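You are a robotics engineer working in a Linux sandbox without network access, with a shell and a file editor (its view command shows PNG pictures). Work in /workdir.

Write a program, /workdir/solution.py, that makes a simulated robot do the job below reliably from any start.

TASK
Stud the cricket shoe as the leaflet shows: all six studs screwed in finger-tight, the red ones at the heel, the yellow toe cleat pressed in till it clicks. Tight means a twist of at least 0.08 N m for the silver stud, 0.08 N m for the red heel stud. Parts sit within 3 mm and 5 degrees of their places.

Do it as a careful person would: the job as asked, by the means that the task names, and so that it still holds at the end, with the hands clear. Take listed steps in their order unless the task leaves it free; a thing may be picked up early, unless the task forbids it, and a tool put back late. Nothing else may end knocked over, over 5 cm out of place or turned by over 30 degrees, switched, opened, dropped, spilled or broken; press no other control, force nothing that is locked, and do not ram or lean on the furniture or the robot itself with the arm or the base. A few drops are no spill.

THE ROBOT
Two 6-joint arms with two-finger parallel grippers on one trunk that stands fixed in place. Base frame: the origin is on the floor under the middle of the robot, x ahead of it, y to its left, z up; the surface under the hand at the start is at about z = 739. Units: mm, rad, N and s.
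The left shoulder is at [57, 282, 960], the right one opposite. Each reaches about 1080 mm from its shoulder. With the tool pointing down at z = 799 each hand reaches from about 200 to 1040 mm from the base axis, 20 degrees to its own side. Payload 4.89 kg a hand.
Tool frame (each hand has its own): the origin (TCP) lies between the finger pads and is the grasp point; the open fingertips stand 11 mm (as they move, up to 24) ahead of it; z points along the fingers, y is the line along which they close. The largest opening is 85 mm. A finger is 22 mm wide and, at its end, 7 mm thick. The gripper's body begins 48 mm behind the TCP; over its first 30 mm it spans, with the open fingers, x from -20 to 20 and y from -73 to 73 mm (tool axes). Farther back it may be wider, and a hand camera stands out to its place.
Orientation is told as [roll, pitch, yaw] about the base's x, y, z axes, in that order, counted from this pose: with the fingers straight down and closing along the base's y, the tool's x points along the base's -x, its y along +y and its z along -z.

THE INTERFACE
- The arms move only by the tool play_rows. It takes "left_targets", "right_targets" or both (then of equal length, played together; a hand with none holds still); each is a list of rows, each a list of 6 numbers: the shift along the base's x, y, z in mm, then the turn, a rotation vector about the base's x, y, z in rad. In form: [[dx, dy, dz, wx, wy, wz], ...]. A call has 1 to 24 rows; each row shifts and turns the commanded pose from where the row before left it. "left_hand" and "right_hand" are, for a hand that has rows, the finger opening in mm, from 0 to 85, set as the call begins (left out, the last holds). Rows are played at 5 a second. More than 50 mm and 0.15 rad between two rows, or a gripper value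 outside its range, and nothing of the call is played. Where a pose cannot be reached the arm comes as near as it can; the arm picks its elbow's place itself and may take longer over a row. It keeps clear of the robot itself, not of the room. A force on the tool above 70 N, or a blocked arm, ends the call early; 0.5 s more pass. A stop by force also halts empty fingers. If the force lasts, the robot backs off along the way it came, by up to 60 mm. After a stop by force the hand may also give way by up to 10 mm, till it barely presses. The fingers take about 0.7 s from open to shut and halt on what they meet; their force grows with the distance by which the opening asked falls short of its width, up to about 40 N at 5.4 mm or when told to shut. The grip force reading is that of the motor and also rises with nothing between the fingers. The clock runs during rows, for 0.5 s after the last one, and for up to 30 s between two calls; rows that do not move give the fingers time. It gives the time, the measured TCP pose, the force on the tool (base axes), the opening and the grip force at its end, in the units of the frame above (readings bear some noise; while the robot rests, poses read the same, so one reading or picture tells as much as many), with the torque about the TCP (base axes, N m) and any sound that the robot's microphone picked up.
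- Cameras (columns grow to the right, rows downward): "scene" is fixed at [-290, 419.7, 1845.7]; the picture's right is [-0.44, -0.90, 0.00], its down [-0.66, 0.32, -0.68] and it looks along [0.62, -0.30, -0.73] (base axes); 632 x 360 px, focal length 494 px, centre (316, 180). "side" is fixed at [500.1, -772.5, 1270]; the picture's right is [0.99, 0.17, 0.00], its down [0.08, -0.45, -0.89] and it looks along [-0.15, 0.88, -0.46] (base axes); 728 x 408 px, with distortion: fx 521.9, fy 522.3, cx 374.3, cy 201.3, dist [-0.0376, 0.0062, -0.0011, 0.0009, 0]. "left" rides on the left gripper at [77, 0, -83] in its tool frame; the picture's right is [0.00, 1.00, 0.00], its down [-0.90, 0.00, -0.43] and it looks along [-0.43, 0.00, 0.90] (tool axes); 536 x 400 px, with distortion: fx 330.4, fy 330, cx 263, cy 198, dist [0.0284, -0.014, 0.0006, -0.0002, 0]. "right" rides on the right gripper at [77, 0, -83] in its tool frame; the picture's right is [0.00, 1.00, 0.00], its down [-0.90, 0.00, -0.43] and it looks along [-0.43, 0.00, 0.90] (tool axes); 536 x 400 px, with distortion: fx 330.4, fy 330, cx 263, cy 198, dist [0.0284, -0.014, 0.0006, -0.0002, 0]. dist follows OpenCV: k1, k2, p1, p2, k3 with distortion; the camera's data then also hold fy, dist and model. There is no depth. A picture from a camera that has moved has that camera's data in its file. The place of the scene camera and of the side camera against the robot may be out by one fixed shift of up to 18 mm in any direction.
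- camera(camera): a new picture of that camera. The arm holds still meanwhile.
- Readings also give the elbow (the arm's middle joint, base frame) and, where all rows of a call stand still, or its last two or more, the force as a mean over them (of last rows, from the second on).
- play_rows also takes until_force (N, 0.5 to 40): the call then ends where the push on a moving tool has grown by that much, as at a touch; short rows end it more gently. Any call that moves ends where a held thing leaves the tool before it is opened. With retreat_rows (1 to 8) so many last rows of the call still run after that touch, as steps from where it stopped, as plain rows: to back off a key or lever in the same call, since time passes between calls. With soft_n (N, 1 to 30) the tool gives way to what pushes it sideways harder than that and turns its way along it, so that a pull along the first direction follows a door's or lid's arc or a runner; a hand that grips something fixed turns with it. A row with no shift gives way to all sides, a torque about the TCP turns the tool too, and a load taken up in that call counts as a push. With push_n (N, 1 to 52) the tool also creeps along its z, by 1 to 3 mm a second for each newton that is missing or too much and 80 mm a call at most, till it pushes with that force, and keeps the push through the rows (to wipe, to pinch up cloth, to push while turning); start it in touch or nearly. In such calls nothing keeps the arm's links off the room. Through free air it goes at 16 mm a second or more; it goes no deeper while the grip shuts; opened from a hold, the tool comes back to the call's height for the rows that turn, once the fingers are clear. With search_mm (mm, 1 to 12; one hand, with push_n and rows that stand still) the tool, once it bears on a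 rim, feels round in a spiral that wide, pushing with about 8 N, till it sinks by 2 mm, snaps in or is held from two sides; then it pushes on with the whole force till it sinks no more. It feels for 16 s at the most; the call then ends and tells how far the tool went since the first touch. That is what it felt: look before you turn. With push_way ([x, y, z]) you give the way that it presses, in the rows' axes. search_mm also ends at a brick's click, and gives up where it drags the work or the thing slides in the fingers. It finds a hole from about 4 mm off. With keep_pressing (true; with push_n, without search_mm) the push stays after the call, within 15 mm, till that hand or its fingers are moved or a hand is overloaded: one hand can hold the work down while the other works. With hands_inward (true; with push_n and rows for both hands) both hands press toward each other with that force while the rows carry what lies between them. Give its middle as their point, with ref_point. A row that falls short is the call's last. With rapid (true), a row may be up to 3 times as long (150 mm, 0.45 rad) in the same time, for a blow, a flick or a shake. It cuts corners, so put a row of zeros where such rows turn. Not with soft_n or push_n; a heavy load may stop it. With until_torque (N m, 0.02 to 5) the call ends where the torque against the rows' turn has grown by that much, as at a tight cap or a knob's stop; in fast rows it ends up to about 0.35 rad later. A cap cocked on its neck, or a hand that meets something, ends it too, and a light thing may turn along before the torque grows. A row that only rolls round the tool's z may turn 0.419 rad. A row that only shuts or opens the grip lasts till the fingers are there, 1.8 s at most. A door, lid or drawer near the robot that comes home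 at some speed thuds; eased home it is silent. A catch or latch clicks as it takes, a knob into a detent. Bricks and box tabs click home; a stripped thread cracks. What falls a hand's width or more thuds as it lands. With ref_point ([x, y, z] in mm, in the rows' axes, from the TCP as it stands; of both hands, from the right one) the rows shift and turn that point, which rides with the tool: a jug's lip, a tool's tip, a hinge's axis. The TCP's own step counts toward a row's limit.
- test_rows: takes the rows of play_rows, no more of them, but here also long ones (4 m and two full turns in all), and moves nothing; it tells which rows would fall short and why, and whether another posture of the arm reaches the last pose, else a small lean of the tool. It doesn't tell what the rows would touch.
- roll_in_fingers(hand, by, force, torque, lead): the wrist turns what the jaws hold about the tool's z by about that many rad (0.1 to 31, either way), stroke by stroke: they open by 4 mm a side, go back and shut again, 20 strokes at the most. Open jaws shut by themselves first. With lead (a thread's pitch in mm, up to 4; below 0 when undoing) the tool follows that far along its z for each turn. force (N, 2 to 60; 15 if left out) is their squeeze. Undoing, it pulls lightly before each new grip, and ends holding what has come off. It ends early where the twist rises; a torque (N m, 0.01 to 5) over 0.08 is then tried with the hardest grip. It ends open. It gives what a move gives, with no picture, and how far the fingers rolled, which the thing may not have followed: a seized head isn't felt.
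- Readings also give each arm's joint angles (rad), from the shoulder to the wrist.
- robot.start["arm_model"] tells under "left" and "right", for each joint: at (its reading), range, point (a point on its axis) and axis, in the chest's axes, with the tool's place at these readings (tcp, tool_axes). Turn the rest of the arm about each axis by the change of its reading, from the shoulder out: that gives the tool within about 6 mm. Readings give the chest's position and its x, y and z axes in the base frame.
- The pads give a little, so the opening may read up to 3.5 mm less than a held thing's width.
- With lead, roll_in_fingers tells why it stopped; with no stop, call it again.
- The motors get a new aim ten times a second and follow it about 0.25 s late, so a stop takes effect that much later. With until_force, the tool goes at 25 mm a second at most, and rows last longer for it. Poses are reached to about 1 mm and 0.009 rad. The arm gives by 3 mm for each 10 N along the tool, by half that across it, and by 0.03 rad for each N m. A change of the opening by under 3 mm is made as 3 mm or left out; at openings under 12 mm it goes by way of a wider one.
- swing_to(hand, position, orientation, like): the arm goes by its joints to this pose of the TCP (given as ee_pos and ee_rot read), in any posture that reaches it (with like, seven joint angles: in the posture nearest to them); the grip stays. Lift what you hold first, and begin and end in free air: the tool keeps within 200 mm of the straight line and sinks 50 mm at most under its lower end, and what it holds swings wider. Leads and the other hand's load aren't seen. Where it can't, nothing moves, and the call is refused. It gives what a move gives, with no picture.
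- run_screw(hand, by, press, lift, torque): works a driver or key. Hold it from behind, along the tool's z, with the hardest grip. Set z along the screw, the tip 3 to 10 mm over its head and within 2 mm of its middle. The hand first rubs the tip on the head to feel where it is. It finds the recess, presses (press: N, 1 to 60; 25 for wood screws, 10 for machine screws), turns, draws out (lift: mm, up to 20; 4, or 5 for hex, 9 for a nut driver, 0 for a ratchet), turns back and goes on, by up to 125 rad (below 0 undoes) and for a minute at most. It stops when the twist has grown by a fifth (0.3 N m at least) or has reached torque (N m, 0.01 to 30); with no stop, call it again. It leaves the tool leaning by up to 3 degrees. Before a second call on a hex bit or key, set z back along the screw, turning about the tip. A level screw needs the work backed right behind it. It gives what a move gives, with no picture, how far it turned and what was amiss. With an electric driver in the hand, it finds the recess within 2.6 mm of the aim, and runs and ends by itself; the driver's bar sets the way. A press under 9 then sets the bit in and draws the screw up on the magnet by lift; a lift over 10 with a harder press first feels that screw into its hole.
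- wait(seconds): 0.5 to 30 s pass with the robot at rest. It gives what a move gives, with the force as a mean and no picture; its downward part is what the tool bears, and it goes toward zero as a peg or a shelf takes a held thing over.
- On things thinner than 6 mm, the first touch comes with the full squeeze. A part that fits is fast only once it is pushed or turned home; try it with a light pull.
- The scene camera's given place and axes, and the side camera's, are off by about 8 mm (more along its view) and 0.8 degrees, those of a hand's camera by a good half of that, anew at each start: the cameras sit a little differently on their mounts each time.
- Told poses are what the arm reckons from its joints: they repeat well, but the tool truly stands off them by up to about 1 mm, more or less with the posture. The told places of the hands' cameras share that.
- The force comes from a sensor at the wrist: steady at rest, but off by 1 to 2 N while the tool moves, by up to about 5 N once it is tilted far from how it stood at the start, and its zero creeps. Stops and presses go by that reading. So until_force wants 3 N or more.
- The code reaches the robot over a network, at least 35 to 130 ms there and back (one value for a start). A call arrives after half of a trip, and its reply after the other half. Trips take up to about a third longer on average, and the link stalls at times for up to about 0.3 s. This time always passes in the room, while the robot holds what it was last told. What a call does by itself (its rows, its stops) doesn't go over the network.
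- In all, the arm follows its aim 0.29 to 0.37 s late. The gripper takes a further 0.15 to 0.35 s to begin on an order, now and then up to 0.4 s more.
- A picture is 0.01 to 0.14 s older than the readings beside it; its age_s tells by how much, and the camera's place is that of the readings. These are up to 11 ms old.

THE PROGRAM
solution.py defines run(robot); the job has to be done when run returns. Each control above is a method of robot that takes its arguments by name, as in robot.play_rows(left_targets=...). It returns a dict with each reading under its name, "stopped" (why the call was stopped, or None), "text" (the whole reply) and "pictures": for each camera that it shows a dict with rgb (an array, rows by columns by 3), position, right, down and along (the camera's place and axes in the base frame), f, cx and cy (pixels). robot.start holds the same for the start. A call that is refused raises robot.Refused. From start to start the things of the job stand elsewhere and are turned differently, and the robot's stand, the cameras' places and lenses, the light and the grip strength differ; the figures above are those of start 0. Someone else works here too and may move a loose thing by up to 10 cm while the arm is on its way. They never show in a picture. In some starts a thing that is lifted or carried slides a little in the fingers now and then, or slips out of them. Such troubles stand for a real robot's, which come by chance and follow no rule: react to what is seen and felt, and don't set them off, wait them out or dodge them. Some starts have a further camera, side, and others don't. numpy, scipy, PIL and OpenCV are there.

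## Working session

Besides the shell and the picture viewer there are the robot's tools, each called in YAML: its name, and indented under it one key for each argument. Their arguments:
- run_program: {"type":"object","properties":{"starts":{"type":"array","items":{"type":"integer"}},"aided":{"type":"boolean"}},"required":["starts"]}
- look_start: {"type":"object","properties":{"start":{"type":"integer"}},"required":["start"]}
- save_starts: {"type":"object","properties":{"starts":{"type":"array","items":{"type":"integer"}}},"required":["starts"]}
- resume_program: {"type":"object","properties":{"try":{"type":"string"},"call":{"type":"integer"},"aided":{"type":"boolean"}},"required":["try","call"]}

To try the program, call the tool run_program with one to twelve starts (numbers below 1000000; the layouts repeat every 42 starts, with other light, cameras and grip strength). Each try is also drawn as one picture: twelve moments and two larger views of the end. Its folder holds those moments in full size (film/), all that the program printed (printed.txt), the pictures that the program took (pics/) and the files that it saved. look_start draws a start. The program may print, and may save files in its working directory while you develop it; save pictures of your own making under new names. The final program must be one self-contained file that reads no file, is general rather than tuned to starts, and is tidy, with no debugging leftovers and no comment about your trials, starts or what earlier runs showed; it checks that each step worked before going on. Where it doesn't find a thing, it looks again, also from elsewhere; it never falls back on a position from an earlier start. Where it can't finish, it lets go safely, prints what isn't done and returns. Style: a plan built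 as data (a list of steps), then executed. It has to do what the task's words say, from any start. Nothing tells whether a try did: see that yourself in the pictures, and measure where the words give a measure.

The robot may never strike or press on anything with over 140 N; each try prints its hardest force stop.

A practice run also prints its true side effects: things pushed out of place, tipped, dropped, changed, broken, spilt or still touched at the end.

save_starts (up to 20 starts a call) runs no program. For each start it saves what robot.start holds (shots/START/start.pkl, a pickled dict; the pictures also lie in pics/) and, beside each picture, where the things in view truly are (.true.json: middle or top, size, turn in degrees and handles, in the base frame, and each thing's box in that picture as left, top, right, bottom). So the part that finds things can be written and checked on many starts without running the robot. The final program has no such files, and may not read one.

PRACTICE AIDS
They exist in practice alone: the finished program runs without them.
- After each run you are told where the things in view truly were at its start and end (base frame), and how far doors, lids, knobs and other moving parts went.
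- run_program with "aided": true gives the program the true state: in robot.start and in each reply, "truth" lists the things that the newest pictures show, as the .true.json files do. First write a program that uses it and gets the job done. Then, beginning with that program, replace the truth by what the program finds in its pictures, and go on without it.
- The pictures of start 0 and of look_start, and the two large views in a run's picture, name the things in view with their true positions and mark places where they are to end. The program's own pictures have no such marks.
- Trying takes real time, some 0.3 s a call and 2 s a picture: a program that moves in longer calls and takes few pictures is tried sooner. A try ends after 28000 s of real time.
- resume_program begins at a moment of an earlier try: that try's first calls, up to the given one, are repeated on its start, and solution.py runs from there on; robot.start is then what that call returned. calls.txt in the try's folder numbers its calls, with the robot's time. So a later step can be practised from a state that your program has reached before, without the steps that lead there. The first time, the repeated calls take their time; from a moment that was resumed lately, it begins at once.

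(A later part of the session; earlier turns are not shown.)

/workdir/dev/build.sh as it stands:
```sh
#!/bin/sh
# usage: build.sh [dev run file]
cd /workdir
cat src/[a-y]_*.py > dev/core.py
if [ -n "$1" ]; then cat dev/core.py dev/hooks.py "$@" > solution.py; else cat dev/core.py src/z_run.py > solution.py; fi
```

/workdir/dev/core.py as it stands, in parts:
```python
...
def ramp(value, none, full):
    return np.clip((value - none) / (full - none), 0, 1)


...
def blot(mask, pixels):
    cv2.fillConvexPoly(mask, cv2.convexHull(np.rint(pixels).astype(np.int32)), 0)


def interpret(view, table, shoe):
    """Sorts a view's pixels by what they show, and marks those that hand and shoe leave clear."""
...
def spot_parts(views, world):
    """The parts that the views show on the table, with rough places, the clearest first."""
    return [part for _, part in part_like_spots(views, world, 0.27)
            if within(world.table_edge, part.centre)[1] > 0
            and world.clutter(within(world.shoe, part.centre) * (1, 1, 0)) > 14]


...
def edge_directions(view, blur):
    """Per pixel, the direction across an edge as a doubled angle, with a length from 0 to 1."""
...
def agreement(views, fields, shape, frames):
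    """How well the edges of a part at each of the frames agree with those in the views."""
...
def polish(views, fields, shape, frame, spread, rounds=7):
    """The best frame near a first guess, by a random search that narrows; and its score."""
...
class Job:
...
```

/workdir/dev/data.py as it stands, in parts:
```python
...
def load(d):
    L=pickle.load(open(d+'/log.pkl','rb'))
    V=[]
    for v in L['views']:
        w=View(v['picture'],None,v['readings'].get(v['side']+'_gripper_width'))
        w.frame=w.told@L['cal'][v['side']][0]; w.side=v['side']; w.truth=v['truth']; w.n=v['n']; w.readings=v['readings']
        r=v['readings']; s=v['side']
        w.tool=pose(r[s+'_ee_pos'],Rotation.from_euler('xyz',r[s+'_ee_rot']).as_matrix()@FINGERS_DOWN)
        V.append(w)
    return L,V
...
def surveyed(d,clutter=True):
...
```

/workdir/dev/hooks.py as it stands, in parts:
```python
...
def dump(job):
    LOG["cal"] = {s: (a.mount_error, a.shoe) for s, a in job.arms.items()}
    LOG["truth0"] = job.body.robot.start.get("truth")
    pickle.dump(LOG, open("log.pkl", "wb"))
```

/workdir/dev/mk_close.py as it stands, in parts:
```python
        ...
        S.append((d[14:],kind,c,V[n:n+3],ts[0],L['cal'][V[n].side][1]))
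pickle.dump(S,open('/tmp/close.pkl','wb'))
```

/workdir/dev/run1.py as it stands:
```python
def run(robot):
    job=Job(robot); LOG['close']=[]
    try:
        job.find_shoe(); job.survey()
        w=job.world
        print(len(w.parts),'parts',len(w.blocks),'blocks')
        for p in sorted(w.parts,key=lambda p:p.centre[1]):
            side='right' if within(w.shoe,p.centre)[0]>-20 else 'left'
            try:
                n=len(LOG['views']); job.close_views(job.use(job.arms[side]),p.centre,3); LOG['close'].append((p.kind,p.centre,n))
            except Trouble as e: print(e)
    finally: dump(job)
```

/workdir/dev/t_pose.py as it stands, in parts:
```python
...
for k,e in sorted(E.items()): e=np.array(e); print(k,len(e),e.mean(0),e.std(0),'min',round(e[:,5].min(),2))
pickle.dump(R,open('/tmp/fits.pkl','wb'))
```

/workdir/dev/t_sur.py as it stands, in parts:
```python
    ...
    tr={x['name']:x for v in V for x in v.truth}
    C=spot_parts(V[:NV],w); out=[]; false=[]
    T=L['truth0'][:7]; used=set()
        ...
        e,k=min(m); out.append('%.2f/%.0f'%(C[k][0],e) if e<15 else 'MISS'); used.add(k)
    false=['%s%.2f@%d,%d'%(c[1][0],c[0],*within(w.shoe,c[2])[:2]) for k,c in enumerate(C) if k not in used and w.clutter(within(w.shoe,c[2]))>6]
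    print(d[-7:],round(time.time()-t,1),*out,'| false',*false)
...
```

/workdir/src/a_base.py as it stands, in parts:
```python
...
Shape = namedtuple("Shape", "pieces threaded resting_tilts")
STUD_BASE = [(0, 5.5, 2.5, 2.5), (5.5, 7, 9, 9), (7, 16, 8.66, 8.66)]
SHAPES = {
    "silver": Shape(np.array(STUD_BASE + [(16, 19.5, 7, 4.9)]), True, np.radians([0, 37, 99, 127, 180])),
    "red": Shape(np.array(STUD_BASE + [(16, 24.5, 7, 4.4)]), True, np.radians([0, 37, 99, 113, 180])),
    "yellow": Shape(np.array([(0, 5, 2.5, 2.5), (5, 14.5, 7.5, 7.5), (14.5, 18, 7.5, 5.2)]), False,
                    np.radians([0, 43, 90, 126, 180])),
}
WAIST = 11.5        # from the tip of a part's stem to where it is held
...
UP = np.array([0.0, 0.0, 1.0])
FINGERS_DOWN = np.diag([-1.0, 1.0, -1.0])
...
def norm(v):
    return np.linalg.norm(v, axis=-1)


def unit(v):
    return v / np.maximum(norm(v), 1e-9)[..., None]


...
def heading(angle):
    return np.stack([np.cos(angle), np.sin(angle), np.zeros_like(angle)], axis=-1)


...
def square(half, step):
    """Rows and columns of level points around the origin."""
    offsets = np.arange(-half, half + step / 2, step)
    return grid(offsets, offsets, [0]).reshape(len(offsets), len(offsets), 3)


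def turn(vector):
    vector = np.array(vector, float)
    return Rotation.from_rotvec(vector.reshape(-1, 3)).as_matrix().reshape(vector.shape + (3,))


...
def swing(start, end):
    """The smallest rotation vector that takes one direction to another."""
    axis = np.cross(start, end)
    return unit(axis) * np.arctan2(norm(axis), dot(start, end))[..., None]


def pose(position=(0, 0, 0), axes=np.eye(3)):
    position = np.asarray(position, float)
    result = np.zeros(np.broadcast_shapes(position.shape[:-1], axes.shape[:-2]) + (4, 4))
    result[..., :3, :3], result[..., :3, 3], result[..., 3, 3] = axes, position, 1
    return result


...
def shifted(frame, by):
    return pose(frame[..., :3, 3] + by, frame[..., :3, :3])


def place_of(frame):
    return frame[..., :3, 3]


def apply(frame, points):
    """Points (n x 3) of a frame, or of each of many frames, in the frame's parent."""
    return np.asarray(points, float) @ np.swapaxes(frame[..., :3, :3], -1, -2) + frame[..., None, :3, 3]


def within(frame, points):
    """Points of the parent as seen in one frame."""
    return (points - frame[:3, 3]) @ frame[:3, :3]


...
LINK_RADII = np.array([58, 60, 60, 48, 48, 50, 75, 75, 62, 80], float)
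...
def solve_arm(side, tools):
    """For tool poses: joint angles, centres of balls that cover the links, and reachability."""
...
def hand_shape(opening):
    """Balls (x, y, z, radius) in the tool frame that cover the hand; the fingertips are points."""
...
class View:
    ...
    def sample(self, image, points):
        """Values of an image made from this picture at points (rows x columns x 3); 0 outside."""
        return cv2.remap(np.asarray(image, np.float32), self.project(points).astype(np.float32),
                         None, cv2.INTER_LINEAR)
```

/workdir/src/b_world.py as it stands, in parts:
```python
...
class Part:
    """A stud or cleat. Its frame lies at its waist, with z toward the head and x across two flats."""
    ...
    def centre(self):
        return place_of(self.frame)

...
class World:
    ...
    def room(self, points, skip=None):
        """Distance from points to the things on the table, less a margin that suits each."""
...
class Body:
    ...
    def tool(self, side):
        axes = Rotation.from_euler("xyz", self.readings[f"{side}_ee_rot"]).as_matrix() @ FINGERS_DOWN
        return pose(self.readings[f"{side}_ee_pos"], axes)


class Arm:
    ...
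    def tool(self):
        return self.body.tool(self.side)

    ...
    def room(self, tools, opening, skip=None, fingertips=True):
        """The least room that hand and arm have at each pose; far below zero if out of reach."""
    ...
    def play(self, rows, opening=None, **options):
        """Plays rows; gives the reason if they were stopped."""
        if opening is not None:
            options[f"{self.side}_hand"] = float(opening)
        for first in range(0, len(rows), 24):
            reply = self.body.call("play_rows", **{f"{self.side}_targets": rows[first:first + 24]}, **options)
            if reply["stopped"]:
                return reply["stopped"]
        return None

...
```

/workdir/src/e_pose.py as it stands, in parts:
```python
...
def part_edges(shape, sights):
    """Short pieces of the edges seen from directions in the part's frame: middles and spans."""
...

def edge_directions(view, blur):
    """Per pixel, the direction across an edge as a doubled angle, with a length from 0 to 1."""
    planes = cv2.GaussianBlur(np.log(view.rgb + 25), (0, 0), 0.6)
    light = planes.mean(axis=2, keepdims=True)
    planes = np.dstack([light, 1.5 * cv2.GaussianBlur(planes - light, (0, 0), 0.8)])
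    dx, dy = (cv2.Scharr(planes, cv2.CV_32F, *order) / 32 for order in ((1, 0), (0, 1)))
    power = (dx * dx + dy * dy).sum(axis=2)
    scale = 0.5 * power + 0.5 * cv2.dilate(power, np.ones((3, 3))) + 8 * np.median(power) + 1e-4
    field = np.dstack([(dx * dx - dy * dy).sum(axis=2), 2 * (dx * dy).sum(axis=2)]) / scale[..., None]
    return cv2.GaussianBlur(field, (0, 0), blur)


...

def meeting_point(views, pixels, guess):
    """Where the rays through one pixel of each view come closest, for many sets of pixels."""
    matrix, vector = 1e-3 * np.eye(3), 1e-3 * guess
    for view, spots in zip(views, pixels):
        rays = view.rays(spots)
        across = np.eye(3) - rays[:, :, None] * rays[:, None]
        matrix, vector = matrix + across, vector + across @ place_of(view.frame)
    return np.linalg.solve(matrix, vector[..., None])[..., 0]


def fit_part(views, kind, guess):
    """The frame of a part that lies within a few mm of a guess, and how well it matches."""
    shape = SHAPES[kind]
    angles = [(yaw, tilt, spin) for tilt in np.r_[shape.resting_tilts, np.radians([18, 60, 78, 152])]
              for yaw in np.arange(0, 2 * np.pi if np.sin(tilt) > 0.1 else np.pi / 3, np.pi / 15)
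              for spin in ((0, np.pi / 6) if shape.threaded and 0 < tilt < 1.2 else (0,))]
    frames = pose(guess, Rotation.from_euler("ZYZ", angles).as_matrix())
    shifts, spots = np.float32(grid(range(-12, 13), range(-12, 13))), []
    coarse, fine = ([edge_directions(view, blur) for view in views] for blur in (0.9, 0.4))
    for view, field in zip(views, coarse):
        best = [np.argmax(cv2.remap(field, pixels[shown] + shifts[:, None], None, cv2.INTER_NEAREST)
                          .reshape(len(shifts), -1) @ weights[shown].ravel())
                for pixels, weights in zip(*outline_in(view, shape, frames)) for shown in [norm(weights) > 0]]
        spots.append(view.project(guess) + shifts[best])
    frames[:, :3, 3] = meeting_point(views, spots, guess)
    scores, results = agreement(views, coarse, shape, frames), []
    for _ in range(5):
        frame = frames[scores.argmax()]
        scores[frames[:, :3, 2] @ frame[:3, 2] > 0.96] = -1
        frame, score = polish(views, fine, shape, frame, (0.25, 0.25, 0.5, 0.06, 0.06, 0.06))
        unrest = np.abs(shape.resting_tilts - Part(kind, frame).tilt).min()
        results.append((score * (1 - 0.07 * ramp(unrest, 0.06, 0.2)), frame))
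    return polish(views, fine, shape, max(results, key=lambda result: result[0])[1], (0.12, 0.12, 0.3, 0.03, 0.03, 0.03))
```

View /tmp/v/a.png

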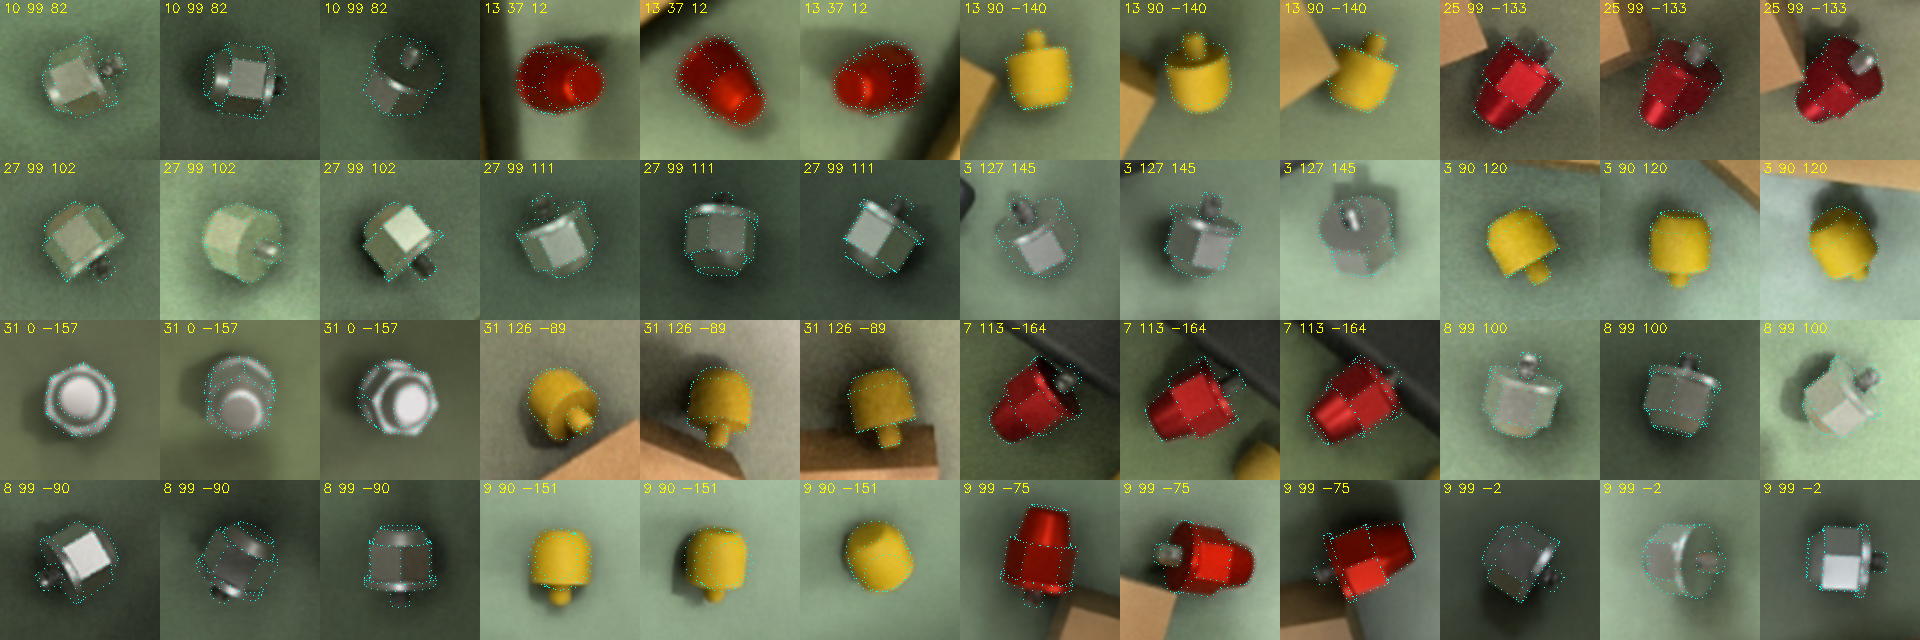

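```bash
cd /workdir && cat > dev/t_dims.py <<'E'
from data import *
S=pickle.load(open('/tmp/close.pkl','rb')); R=pickle.load(open('/tmp/fits.pkl','rb'))
def mk(kind,p):
    if kind=='yellow': pcs=[(p[0],5,p[1],p[1]),(5,p[2],p[3],p[3]),(p[2],p[4],p[3],p[5])]
    else: pcs=[(p[0],5.5,p[1],p[1]),(5.5,p[2],p[3],p[3]),(p[2],p[4],p[5],p[5]),(p[4],p[6],p[7],p[8])]
    return SHAPES[kind]._replace(pieces=np.array(pcs))
for kind,p in (('yellow',[0,2.5,14.5,7.5,18,5.2]),('red',[0,2.5,7,9,16,8.66,24.5,7,4.4]),('silver',[0,2.5,7,9,16,8.66,19.5,7,4.9])):
    p=np.array(p,float)
    D=[[s[3],[edge_directions(v,.4) for v in s[3]],r[0]] for s,r in zip(S,R) if s[1]==kind and abs(np.degrees(Part(kind,r[0]).tilt)-s[4]['tilt'])<8 and (kind!='silver' or s[4]['tilt'] or np.random.rand()<.4)]
    tot=lambda p:np.mean([agreement(v,f,mk(kind,p),fr[None])[0] for v,f,fr in D])
    print(kind,tot(p))
    for it in range(4):
        for k in range(len(p)):
            ds=np.array([-1,-.5,0,.5,1])*(.6,.4,.25,.15)[it]; p[k]+=ds[np.argmax([tot(p+np.eye(len(p))[k]*d) for d in ds])]
        for d in D: d[2]=polish(d[0],d[1],mk(kind,p),d[2],(0.12,0.12,0.3,.03,.03,.03),4)[0]
    print(p,tot(p))
E
python dev/t_dims.py
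```

```text
yellow 0.4433900968667779
[-0.3   2.42 14.8   7.2  18.    4.9 ] 0.4549879560314147
red 0.5224666249163814
[ 0.3   2.28  5.6   8.57 16.12  8.54 24.07  6.58  4.78] 0.6476286635719943
silver 0.5342961069164657
[ 0.05  2.18  7.12  8.85 15.93  8.79 18.95  6.8   5.03] 0.5467664953947479
```

```bash
cd /workdir && python - <<'E'
s=open('src/a_base.py').read()
s=s.replace("[(0, 5.5, 2.5, 2.5), (5.5, 7, 9, 9), (7, 16, 8.66, 8.66)]","[(0, 5.5, 2.3, 2.3), (5.5, 7, 8.85, 8.85), (7, 16, 8.66, 8.66)]").replace("(16, 19.5, 7, 4.9)","(16, 19.3, 6.8, 5)").replace("(16, 24.5, 7, 4.4)","(16, 24.3, 6.7, 4.7)").replace("[(0, 5, 2.5, 2.5), (5, 14.5, 7.5, 7.5), (14.5, 18, 7.5, 5.2)]","[(0, 5, 2.4, 2.4), (5, 14.8, 7.3, 7.3), (14.8, 18, 7.3, 4.9)]")
open('src/a_base.py','w').write(s)
s=open('src/e_pose.py').read()
s=s.replace('''def edge_directions(''','''def part_outline(kind):
    """Points on all edges of a part, in its frame."""
    return part_edges(SHAPES[kind], UP[None])[0][0]


def edge_directions(''')
s=s.replace("def fit_part(views, kind, guess):","def fit_part(views, kind, guess, table_z):")
s=s.replace("for _ in range(5):","for _ in range(6):")
s=s.replace("        results.append((score * (1 - 0.07 * ramp(unrest, 0.06, 0.2)), frame))","""        gap = abs(apply(frame, part_outline(kind))[:, 2].min() - table_z)
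        results.append((score * (1 - 0.07 * ramp(unrest, 0.06, 0.2) - 0.15 * ramp(gap, 1.2, 3)), frame))""")
s=s.replace("    return polish(views, fine, shape, max(","    fit_part.results=results\n    return polish(views, fine, shape, max(")
open('src/e_pose.py','w').write(s)
E
dev/build.sh dev/run1.py; sed -i '/fit_part.results=results/d' src/e_pose.py; cat > dev/t_pose.py <<'E'
from data import *
from multiprocessing import Pool
cv2.setNumThreads(1)
S=pickle.load(open('/tmp/close.pkl','rb'))
def one(k):
    d,kind,c,V,t,shoe=S[k]; o=[]
    for vs in (V,V[:2],V[::2]):
        f,sc=fit_part(vs,kind,c,shoe[2,3]); r=fit_part.results
        o.append((f,sc,max([s for s,g in r if g[:3,2]@f[:3,2]<.9]+[0])/max(s for s,g in r)))
    return o
t0=time.time()
with Pool(2) as p: R=p.map(one,range(len(S)))
E={}
for (d,kind,c,V,t,shoe),r in zip(S,R):
    f0=r[0][0]
    for j,(f,sc,riv) in enumerate(r):
        p=Part(kind,f); e=p.centre-f0[:3,3]; ang=np.degrees(norm(swing(f0[:3,2],p.axis))); dt=np.degrees(p.tilt)-t['tilt']
        gap=apply(f,part_outline(kind))[:,2].min()-shoe[2,3]
        if j: E.setdefault((kind,t['tilt']),[]).append(np.r_[norm(e[:2]),abs(e[2]),ang,abs(dt),sc,riv,gap])
        if ang>7 or norm(e)>1.2 or abs(dt)>7 or riv>.9: print(d,kind,t['tilt'],j,e,round(ang),round(dt),round(sc,2),round(riv,2))
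for k,e in sorted(E.items()): e=np.array(e); print(k,len(e),e.mean(0),e.max(0),'min',round(e[:,4].min(),2))
pickle.dump([r[0][:2] for r in R],open('/tmp/fits.pkl','wb'))
E
OMP_NUM_THREADS=1 python dev/t_pose.py
```

```text
25 yellow 90 2 [-0.11 -0.03  0.61] 1 1 0.45 0.91
3 yellow 90 2 [ 0.06  0.05 -0.02] 2 -1 0.46 0.91
31 red 99 2 [0.07 0.04 0.67] 1 0 0.47 0.91
9 silver 0 2 [-0.07  0.17  1.21] 3 1 0.51 0.49
9 yellow 90 0 [0. 0. 0.] 0 2 0.45 0.94
9 yellow 90 1 [ 1.38 -1.12 -1.22] 99 69 0.4 0.92
9 yellow 90 2 [-0.23 -0.08  0.11] 3 -1 0.49 1.0
('red', 0) 2 [ 0.04  0.29  1.32  1.58  0.76  0.78 11.83] [ 0.05  0.3   2.03  2.41  0.76  0.89 12.15] min 0.76
('red', 37) 2 [ 0.07  0.23  2.91  2.8   0.69  0.58 -1.26] [ 0.12  0.43  3.02  5.36  0.7   0.58 -1.24] min 0.68
('red', 99) 32 [ 0.14  0.28  0.98  1.23  0.52  0.69 -0.57] [0.4  1.   5.24 6.13 0.58 0.91 0.51] min 0.46
('red', 113) 2 [0.13 0.1  0.7  0.96 0.51 0.77 0.32] [0.19 0.14 1.28 1.29 0.52 0.86 0.36] min 0.5
('silver', 0) 62 [0.09 0.27 0.82 1.5  0.64 0.2  0.07] [0.29 1.21 3.02 4.42 0.77 0.71 1.53] min 0.46
('silver', 99) 12 [ 0.1   0.2   0.42  0.93  0.42  0.65 -0.3 ] [0.23 0.58 0.72 2.43 0.5  0.83 0.62] min 0.33
('silver', 127) 2 [ 0.18  0.17  0.84  0.57  0.37  0.72 -0.51] [ 0.23  0.25  1.51  0.78  0.37  0.78 -0.32] min 0.36
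('yellow', 90) 18 [0.26 0.39 6.73 5.16 0.46 0.8  0.25] [ 1.78  1.22 99.14 68.85  0.5   1.    1.44] min 0.4
('yellow', 126) 2 [ 0.18  0.22  1.11  1.04  0.47  0.74 -0.18] [0.2  0.29 1.29 1.18 0.49 0.78 0.03] min 0.44
```

```bash
cd /workdir && python - <<'E'
s=open('src/e_pose.py').read()
s=s.replace('''def meeting_point(''','''def colour_overlap(views, part):
    """How well a coloured part's silhouettes and the patches of its colour cover each other."""
    shape, both, either = SHAPES[part.kind], 0, 1
    circle = heading(np.arange(18) * np.pi / 9)
    for view in views:
        sight = unit(part.centre - place_of(view.frame))
        screen = pose(part.centre, turn(swing(UP, -sight)))
        points = square(17, 0.25)
        outside = np.ones(points.shape[:2], np.uint8)
        for low, high, low_radius, high_radius in shape.pieces[int(shape.threaded):]:
            rims = np.vstack([circle * low_radius + UP * low, circle * high_radius + UP * high]) - UP * WAIST
            blot(outside, (within(screen, apply(part.frame, rims))[:, 1::-1] + 17) * 4)
        shown = view.sample(view.shows[part.kind], apply(screen, points))
        both, either = both + np.minimum(shown, 1 - outside).sum(), either + np.maximum(shown, 1 - outside).sum()
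    return both / either


def meeting_point(''')
s=s.replace("        results.append((score","        score *= 1 if kind == \"silver\" else colour_overlap(views, Part(kind, frame)) ** 3\n        results.append((score")
s=s.replace("for _ in range(6):","for _ in range(8):")
s=s.replace("    return polish(views, fine, shape, max(","    fit_part.results=results\n    return polish(views, fine, shape, max(")
open('src/e_pose.py','w').write(s)
s=open('dev/t_pose.py').read()
s=s.replace("o=[]\n","o=[]; [interpret(v,v.table,shoe) for v in V]\n")
open('dev/t_pose.py','w').write(s)
E
dev/build.sh dev/run1.py; sed -i '/fit_part.results=results/d' src/e_pose.py; OMP_NUM_THREADS=1 python dev/t_pose.py; cut -c1-110 runs/010_start3/trace.txt | sed -n 34,48p
```

```text
27 red 99 2 [-0.02 -0.05 -0.33] 7 1 0.5 0.61
8 red 99 2 [ 0.11 -0.16 -0.49] 9 -8 0.5 0.6
9 silver 0 2 [-0.07  0.17  1.21] 3 1 0.51 0.49
('red', 0) 2 [ 0.04  0.29  1.32  1.58  0.76  0.66 11.83] [ 0.05  0.3   2.03  2.41  0.76  0.68 12.15] min 0.76
('red', 37) 2 [ 0.07  0.23  2.91  2.8   0.69  0.35 -1.26] [ 0.12  0.43  3.02  5.36  0.7   0.41 -1.24] min 0.68
('red', 99) 32 [ 0.14  0.31  1.4   1.6   0.52  0.5  -0.6 ] [0.4  1.   8.68 7.59 0.58 0.79 0.51] min 0.46
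('red', 113) 2 [0.13 0.1  0.7  0.96 0.51 0.57 0.32] [0.19 0.14 1.28 1.29 0.52 0.65 0.36] min 0.5
('silver', 0) 62 [0.09 0.27 0.82 1.5  0.64 0.59 0.07] [0.29 1.21 3.02 4.42 0.77 0.71 1.53] min 0.46
('silver', 99) 12 [ 0.1   0.2   0.42  0.93  0.42  0.65 -0.3 ] [0.23 0.58 0.72 2.43 0.5  0.83 0.62] min 0.33
('silver', 127) 2 [ 0.18  0.17  0.84  0.57  0.37  0.72 -0.51] [ 0.23  0.25  1.51  0.78  0.37  0.78 -0.32] min 0.36
('yellow', 90) 18 [0.17 0.35 1.39 1.61 0.46 0.57 0.3 ] [0.38 1.05 4.39 4.91 0.5  0.83 1.44] min 0.42
('yellow', 126) 2 [ 0.18  0.22  1.11  1.04  0.47  0.61 -0.18] [0.2  0.29 1.29 1.18 0.49 0.65 0.03] min 0.44
34 77.3 r travel<view_table<survey 21 [373.8, -115.3, 1044.0] [0.002, -0.143, 0.0] F [0.0, -0.3, -0.5] Tz -0.0
35 camera right view 14
36 82.9 r travel<close_views<run 10 [526.4, -302.9, 808.8] [0.038, 0.273, 0.01] F [-1.8, 1.0, 0.9] Tz 0.03 w 8
37 camera right view 15
38 89.2 r travel<close_views<run 24 [546.4, -315.9, 804.8] [-0.438, 0.433, -0.801] F [-0.3, 1.6, 2.0] Tz 0.13 
39 90.4 r travel<close_views<run 2 [546.3, -309.3, 790.5] [-0.435, 0.534, -0.707] F [-0.5, 1.9, 1.6] Tz 0.19 w
40 camera right view 16
41 98.9 r travel<close_views<run 24 [397.5, -162.6, 860.4] [-0.075, -0.028, 0.105] F [-0.6, 0.2, -0.1] Tz 0.01
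42 102.9 r travel<close_views<run 16 [503.9, -78.8, 798.0] [-0.253, 0.466, 1.991] F [-1.1, -1.1, 0.6] Tz 0.09 
43 camera right view 17
44 105.4 r travel<close_views<run 8 [502.4, -63.7, 780.6] [0.64, 0.578, 2.914] F [-1.7, -0.2, 0.6] Tz 0.15 w 8
45 camera right view 18
46 108.4 r travel<close_views<run 10 [502.9, -145.4, 855.3] [-0.379, 0.105, 2.532] F [-0.4, 1.0, -1.3] Tz -0.0
47 camera right view 19
48 114.1 r travel<park<use 23 [389.2, -500.0, 1198.9] [0.0, 0.0, 0.0] F [-0.5, 0.9, -0.6] Tz -0.01 w 85.2 0.0
```

```bash
cd /workdir && cat > dev/mock.py <<'E'
from data import *
import os
class Mock:
    class Refused(Exception): pass
    def __init__(s):
        s.T={'left':pose((390,500,1200),FINGERS_DOWN),'right':pose((390,-500,1200),FINGERS_DOWN)}; s.w={'left':85.,'right':85.}; s.rows=0; s.start=s.reply()
    def reply(s):
        r={'stopped':None,'text':''}
        for k,T in s.T.items():
            r[k+'_ee_pos']=place_of(T).copy(); r[k+'_ee_rot']=Rotation.from_matrix(T[:3,:3]@FINGERS_DOWN).as_euler('xyz'); r[k+'_gripper_width']=s.w[k]; r[k+'_force']=r[k+'_torque']=np.zeros(3)
        return r
    def play_rows(s,**k):
        for h in s.T:
            for r in k.get(h+'_targets',[]): s.T[h]=pose(place_of(s.T[h])+r[:3],turn(r[3:])@s.T[h][:3,:3]); s.rows+=1
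            s.w[h]=k.get(h+'_hand',s.w[h])
        return s.reply()
def mock_job(d,nv=15):
    import data; data.NV=nv
    L,V,w=surveyed(d); m=Mock(); job=Job(m); job.world.__dict__.update(w.__dict__); job.world.parts=spot_parts(V[:nv],w)
    for s,a in job.arms.items(): a.mount_error,a.shoe=L['cal'][s]
    return job,m,L,V
def put(job,m,side,T,w=85.):
    m.T[side]=T; m.w[side]=w; job.body.readings=m.reply()
E
python - <<'E'
import sys; sys.path.insert(0,'dev')
from mock import *
job,m,L,V=mock_job('runs/010_start3'); arm=job.arms['right']
P=sorted(job.world.parts,key=lambda p:p.centre[1])
put(job,m,'right',V[16].tool)
print('start',solve_arm('right',arm.tool)[0],arm.room(arm.tool[None],85),[arm.room(shifted(arm.tool,d)[None],85) for d in (UP*10,UP*50,UP*120,-arm.tool[:3,2]*50)])
shape=hand_shape(85); c=np.vstack([apply(arm.tool,shape[:,:3]),solve_arm('right',arm.tool)[1][:6]]); r=np.r_[shape[:,3],LINK_RADII[:6]]
print((job.world.room(c)-r)[-13:], within(job.world.shoe,c[-7:-4]))
E
sed -i 's/    C=spot_parts(V\[:NV\],w)/    C=[(v,p.kind,p.centre) for v,p in part_like_spots(V[:NV],w,.27) if within(w.table_edge,p.centre)[1]>0]/; s/within(w.shoe,c\[2\]))>6/within(w.shoe,c[2])*(1,1,0))>14/' dev/t_sur.py; python dev/t_sur.py runs/010_start{0,3,7,8,9,13,25,27}
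```

```text
start [-0.03  0.65  1.63  1.61  1.61  0.57] [16.62] [array([13.02]), array([4.36]), array([8.]), array([13.52])]
[ 23.53  33.74  48.62  71.33  76.15  16.62  26.62  49.2   95.6   48.36 117.58 140.   173.31] [[165.43  -8.57 176.07]
 [178.56 107.59 244.88]
 [186.53  29.88 307.3 ]]
_start0 2.7 0.62/3 0.70/2 0.58/3 0.64/2 0.67/2 0.63/2 0.69/2 | false s0.27@-88,-22
_start3 3.0 0.54/4 0.62/2 0.41/4 0.64/3 0.55/2 0.63/4 0.68/3 | false
_start7 2.8 0.70/2 0.72/2 0.71/1 0.68/2 0.65/2 0.55/1 0.49/2 | false
_start8 2.9 0.67/2 0.67/0 0.60/2 0.68/2 0.65/2 0.66/1 0.71/1 | false
_start9 2.8 0.55/3 0.66/2 0.65/2 0.60/3 0.66/2 0.65/2 0.71/1 | false
start13 2.8 0.59/4 0.66/1 0.60/1 0.57/2 0.56/4 0.64/1 0.68/2 | false
start25 2.9 0.68/2 0.71/1 0.73/2 0.69/0 0.63/3 0.67/4 0.73/3 | false
start27 2.9 0.43/4 0.55/2 0.41/1 0.42/5 0.66/1 0.65/1 0.72/2 | false
```

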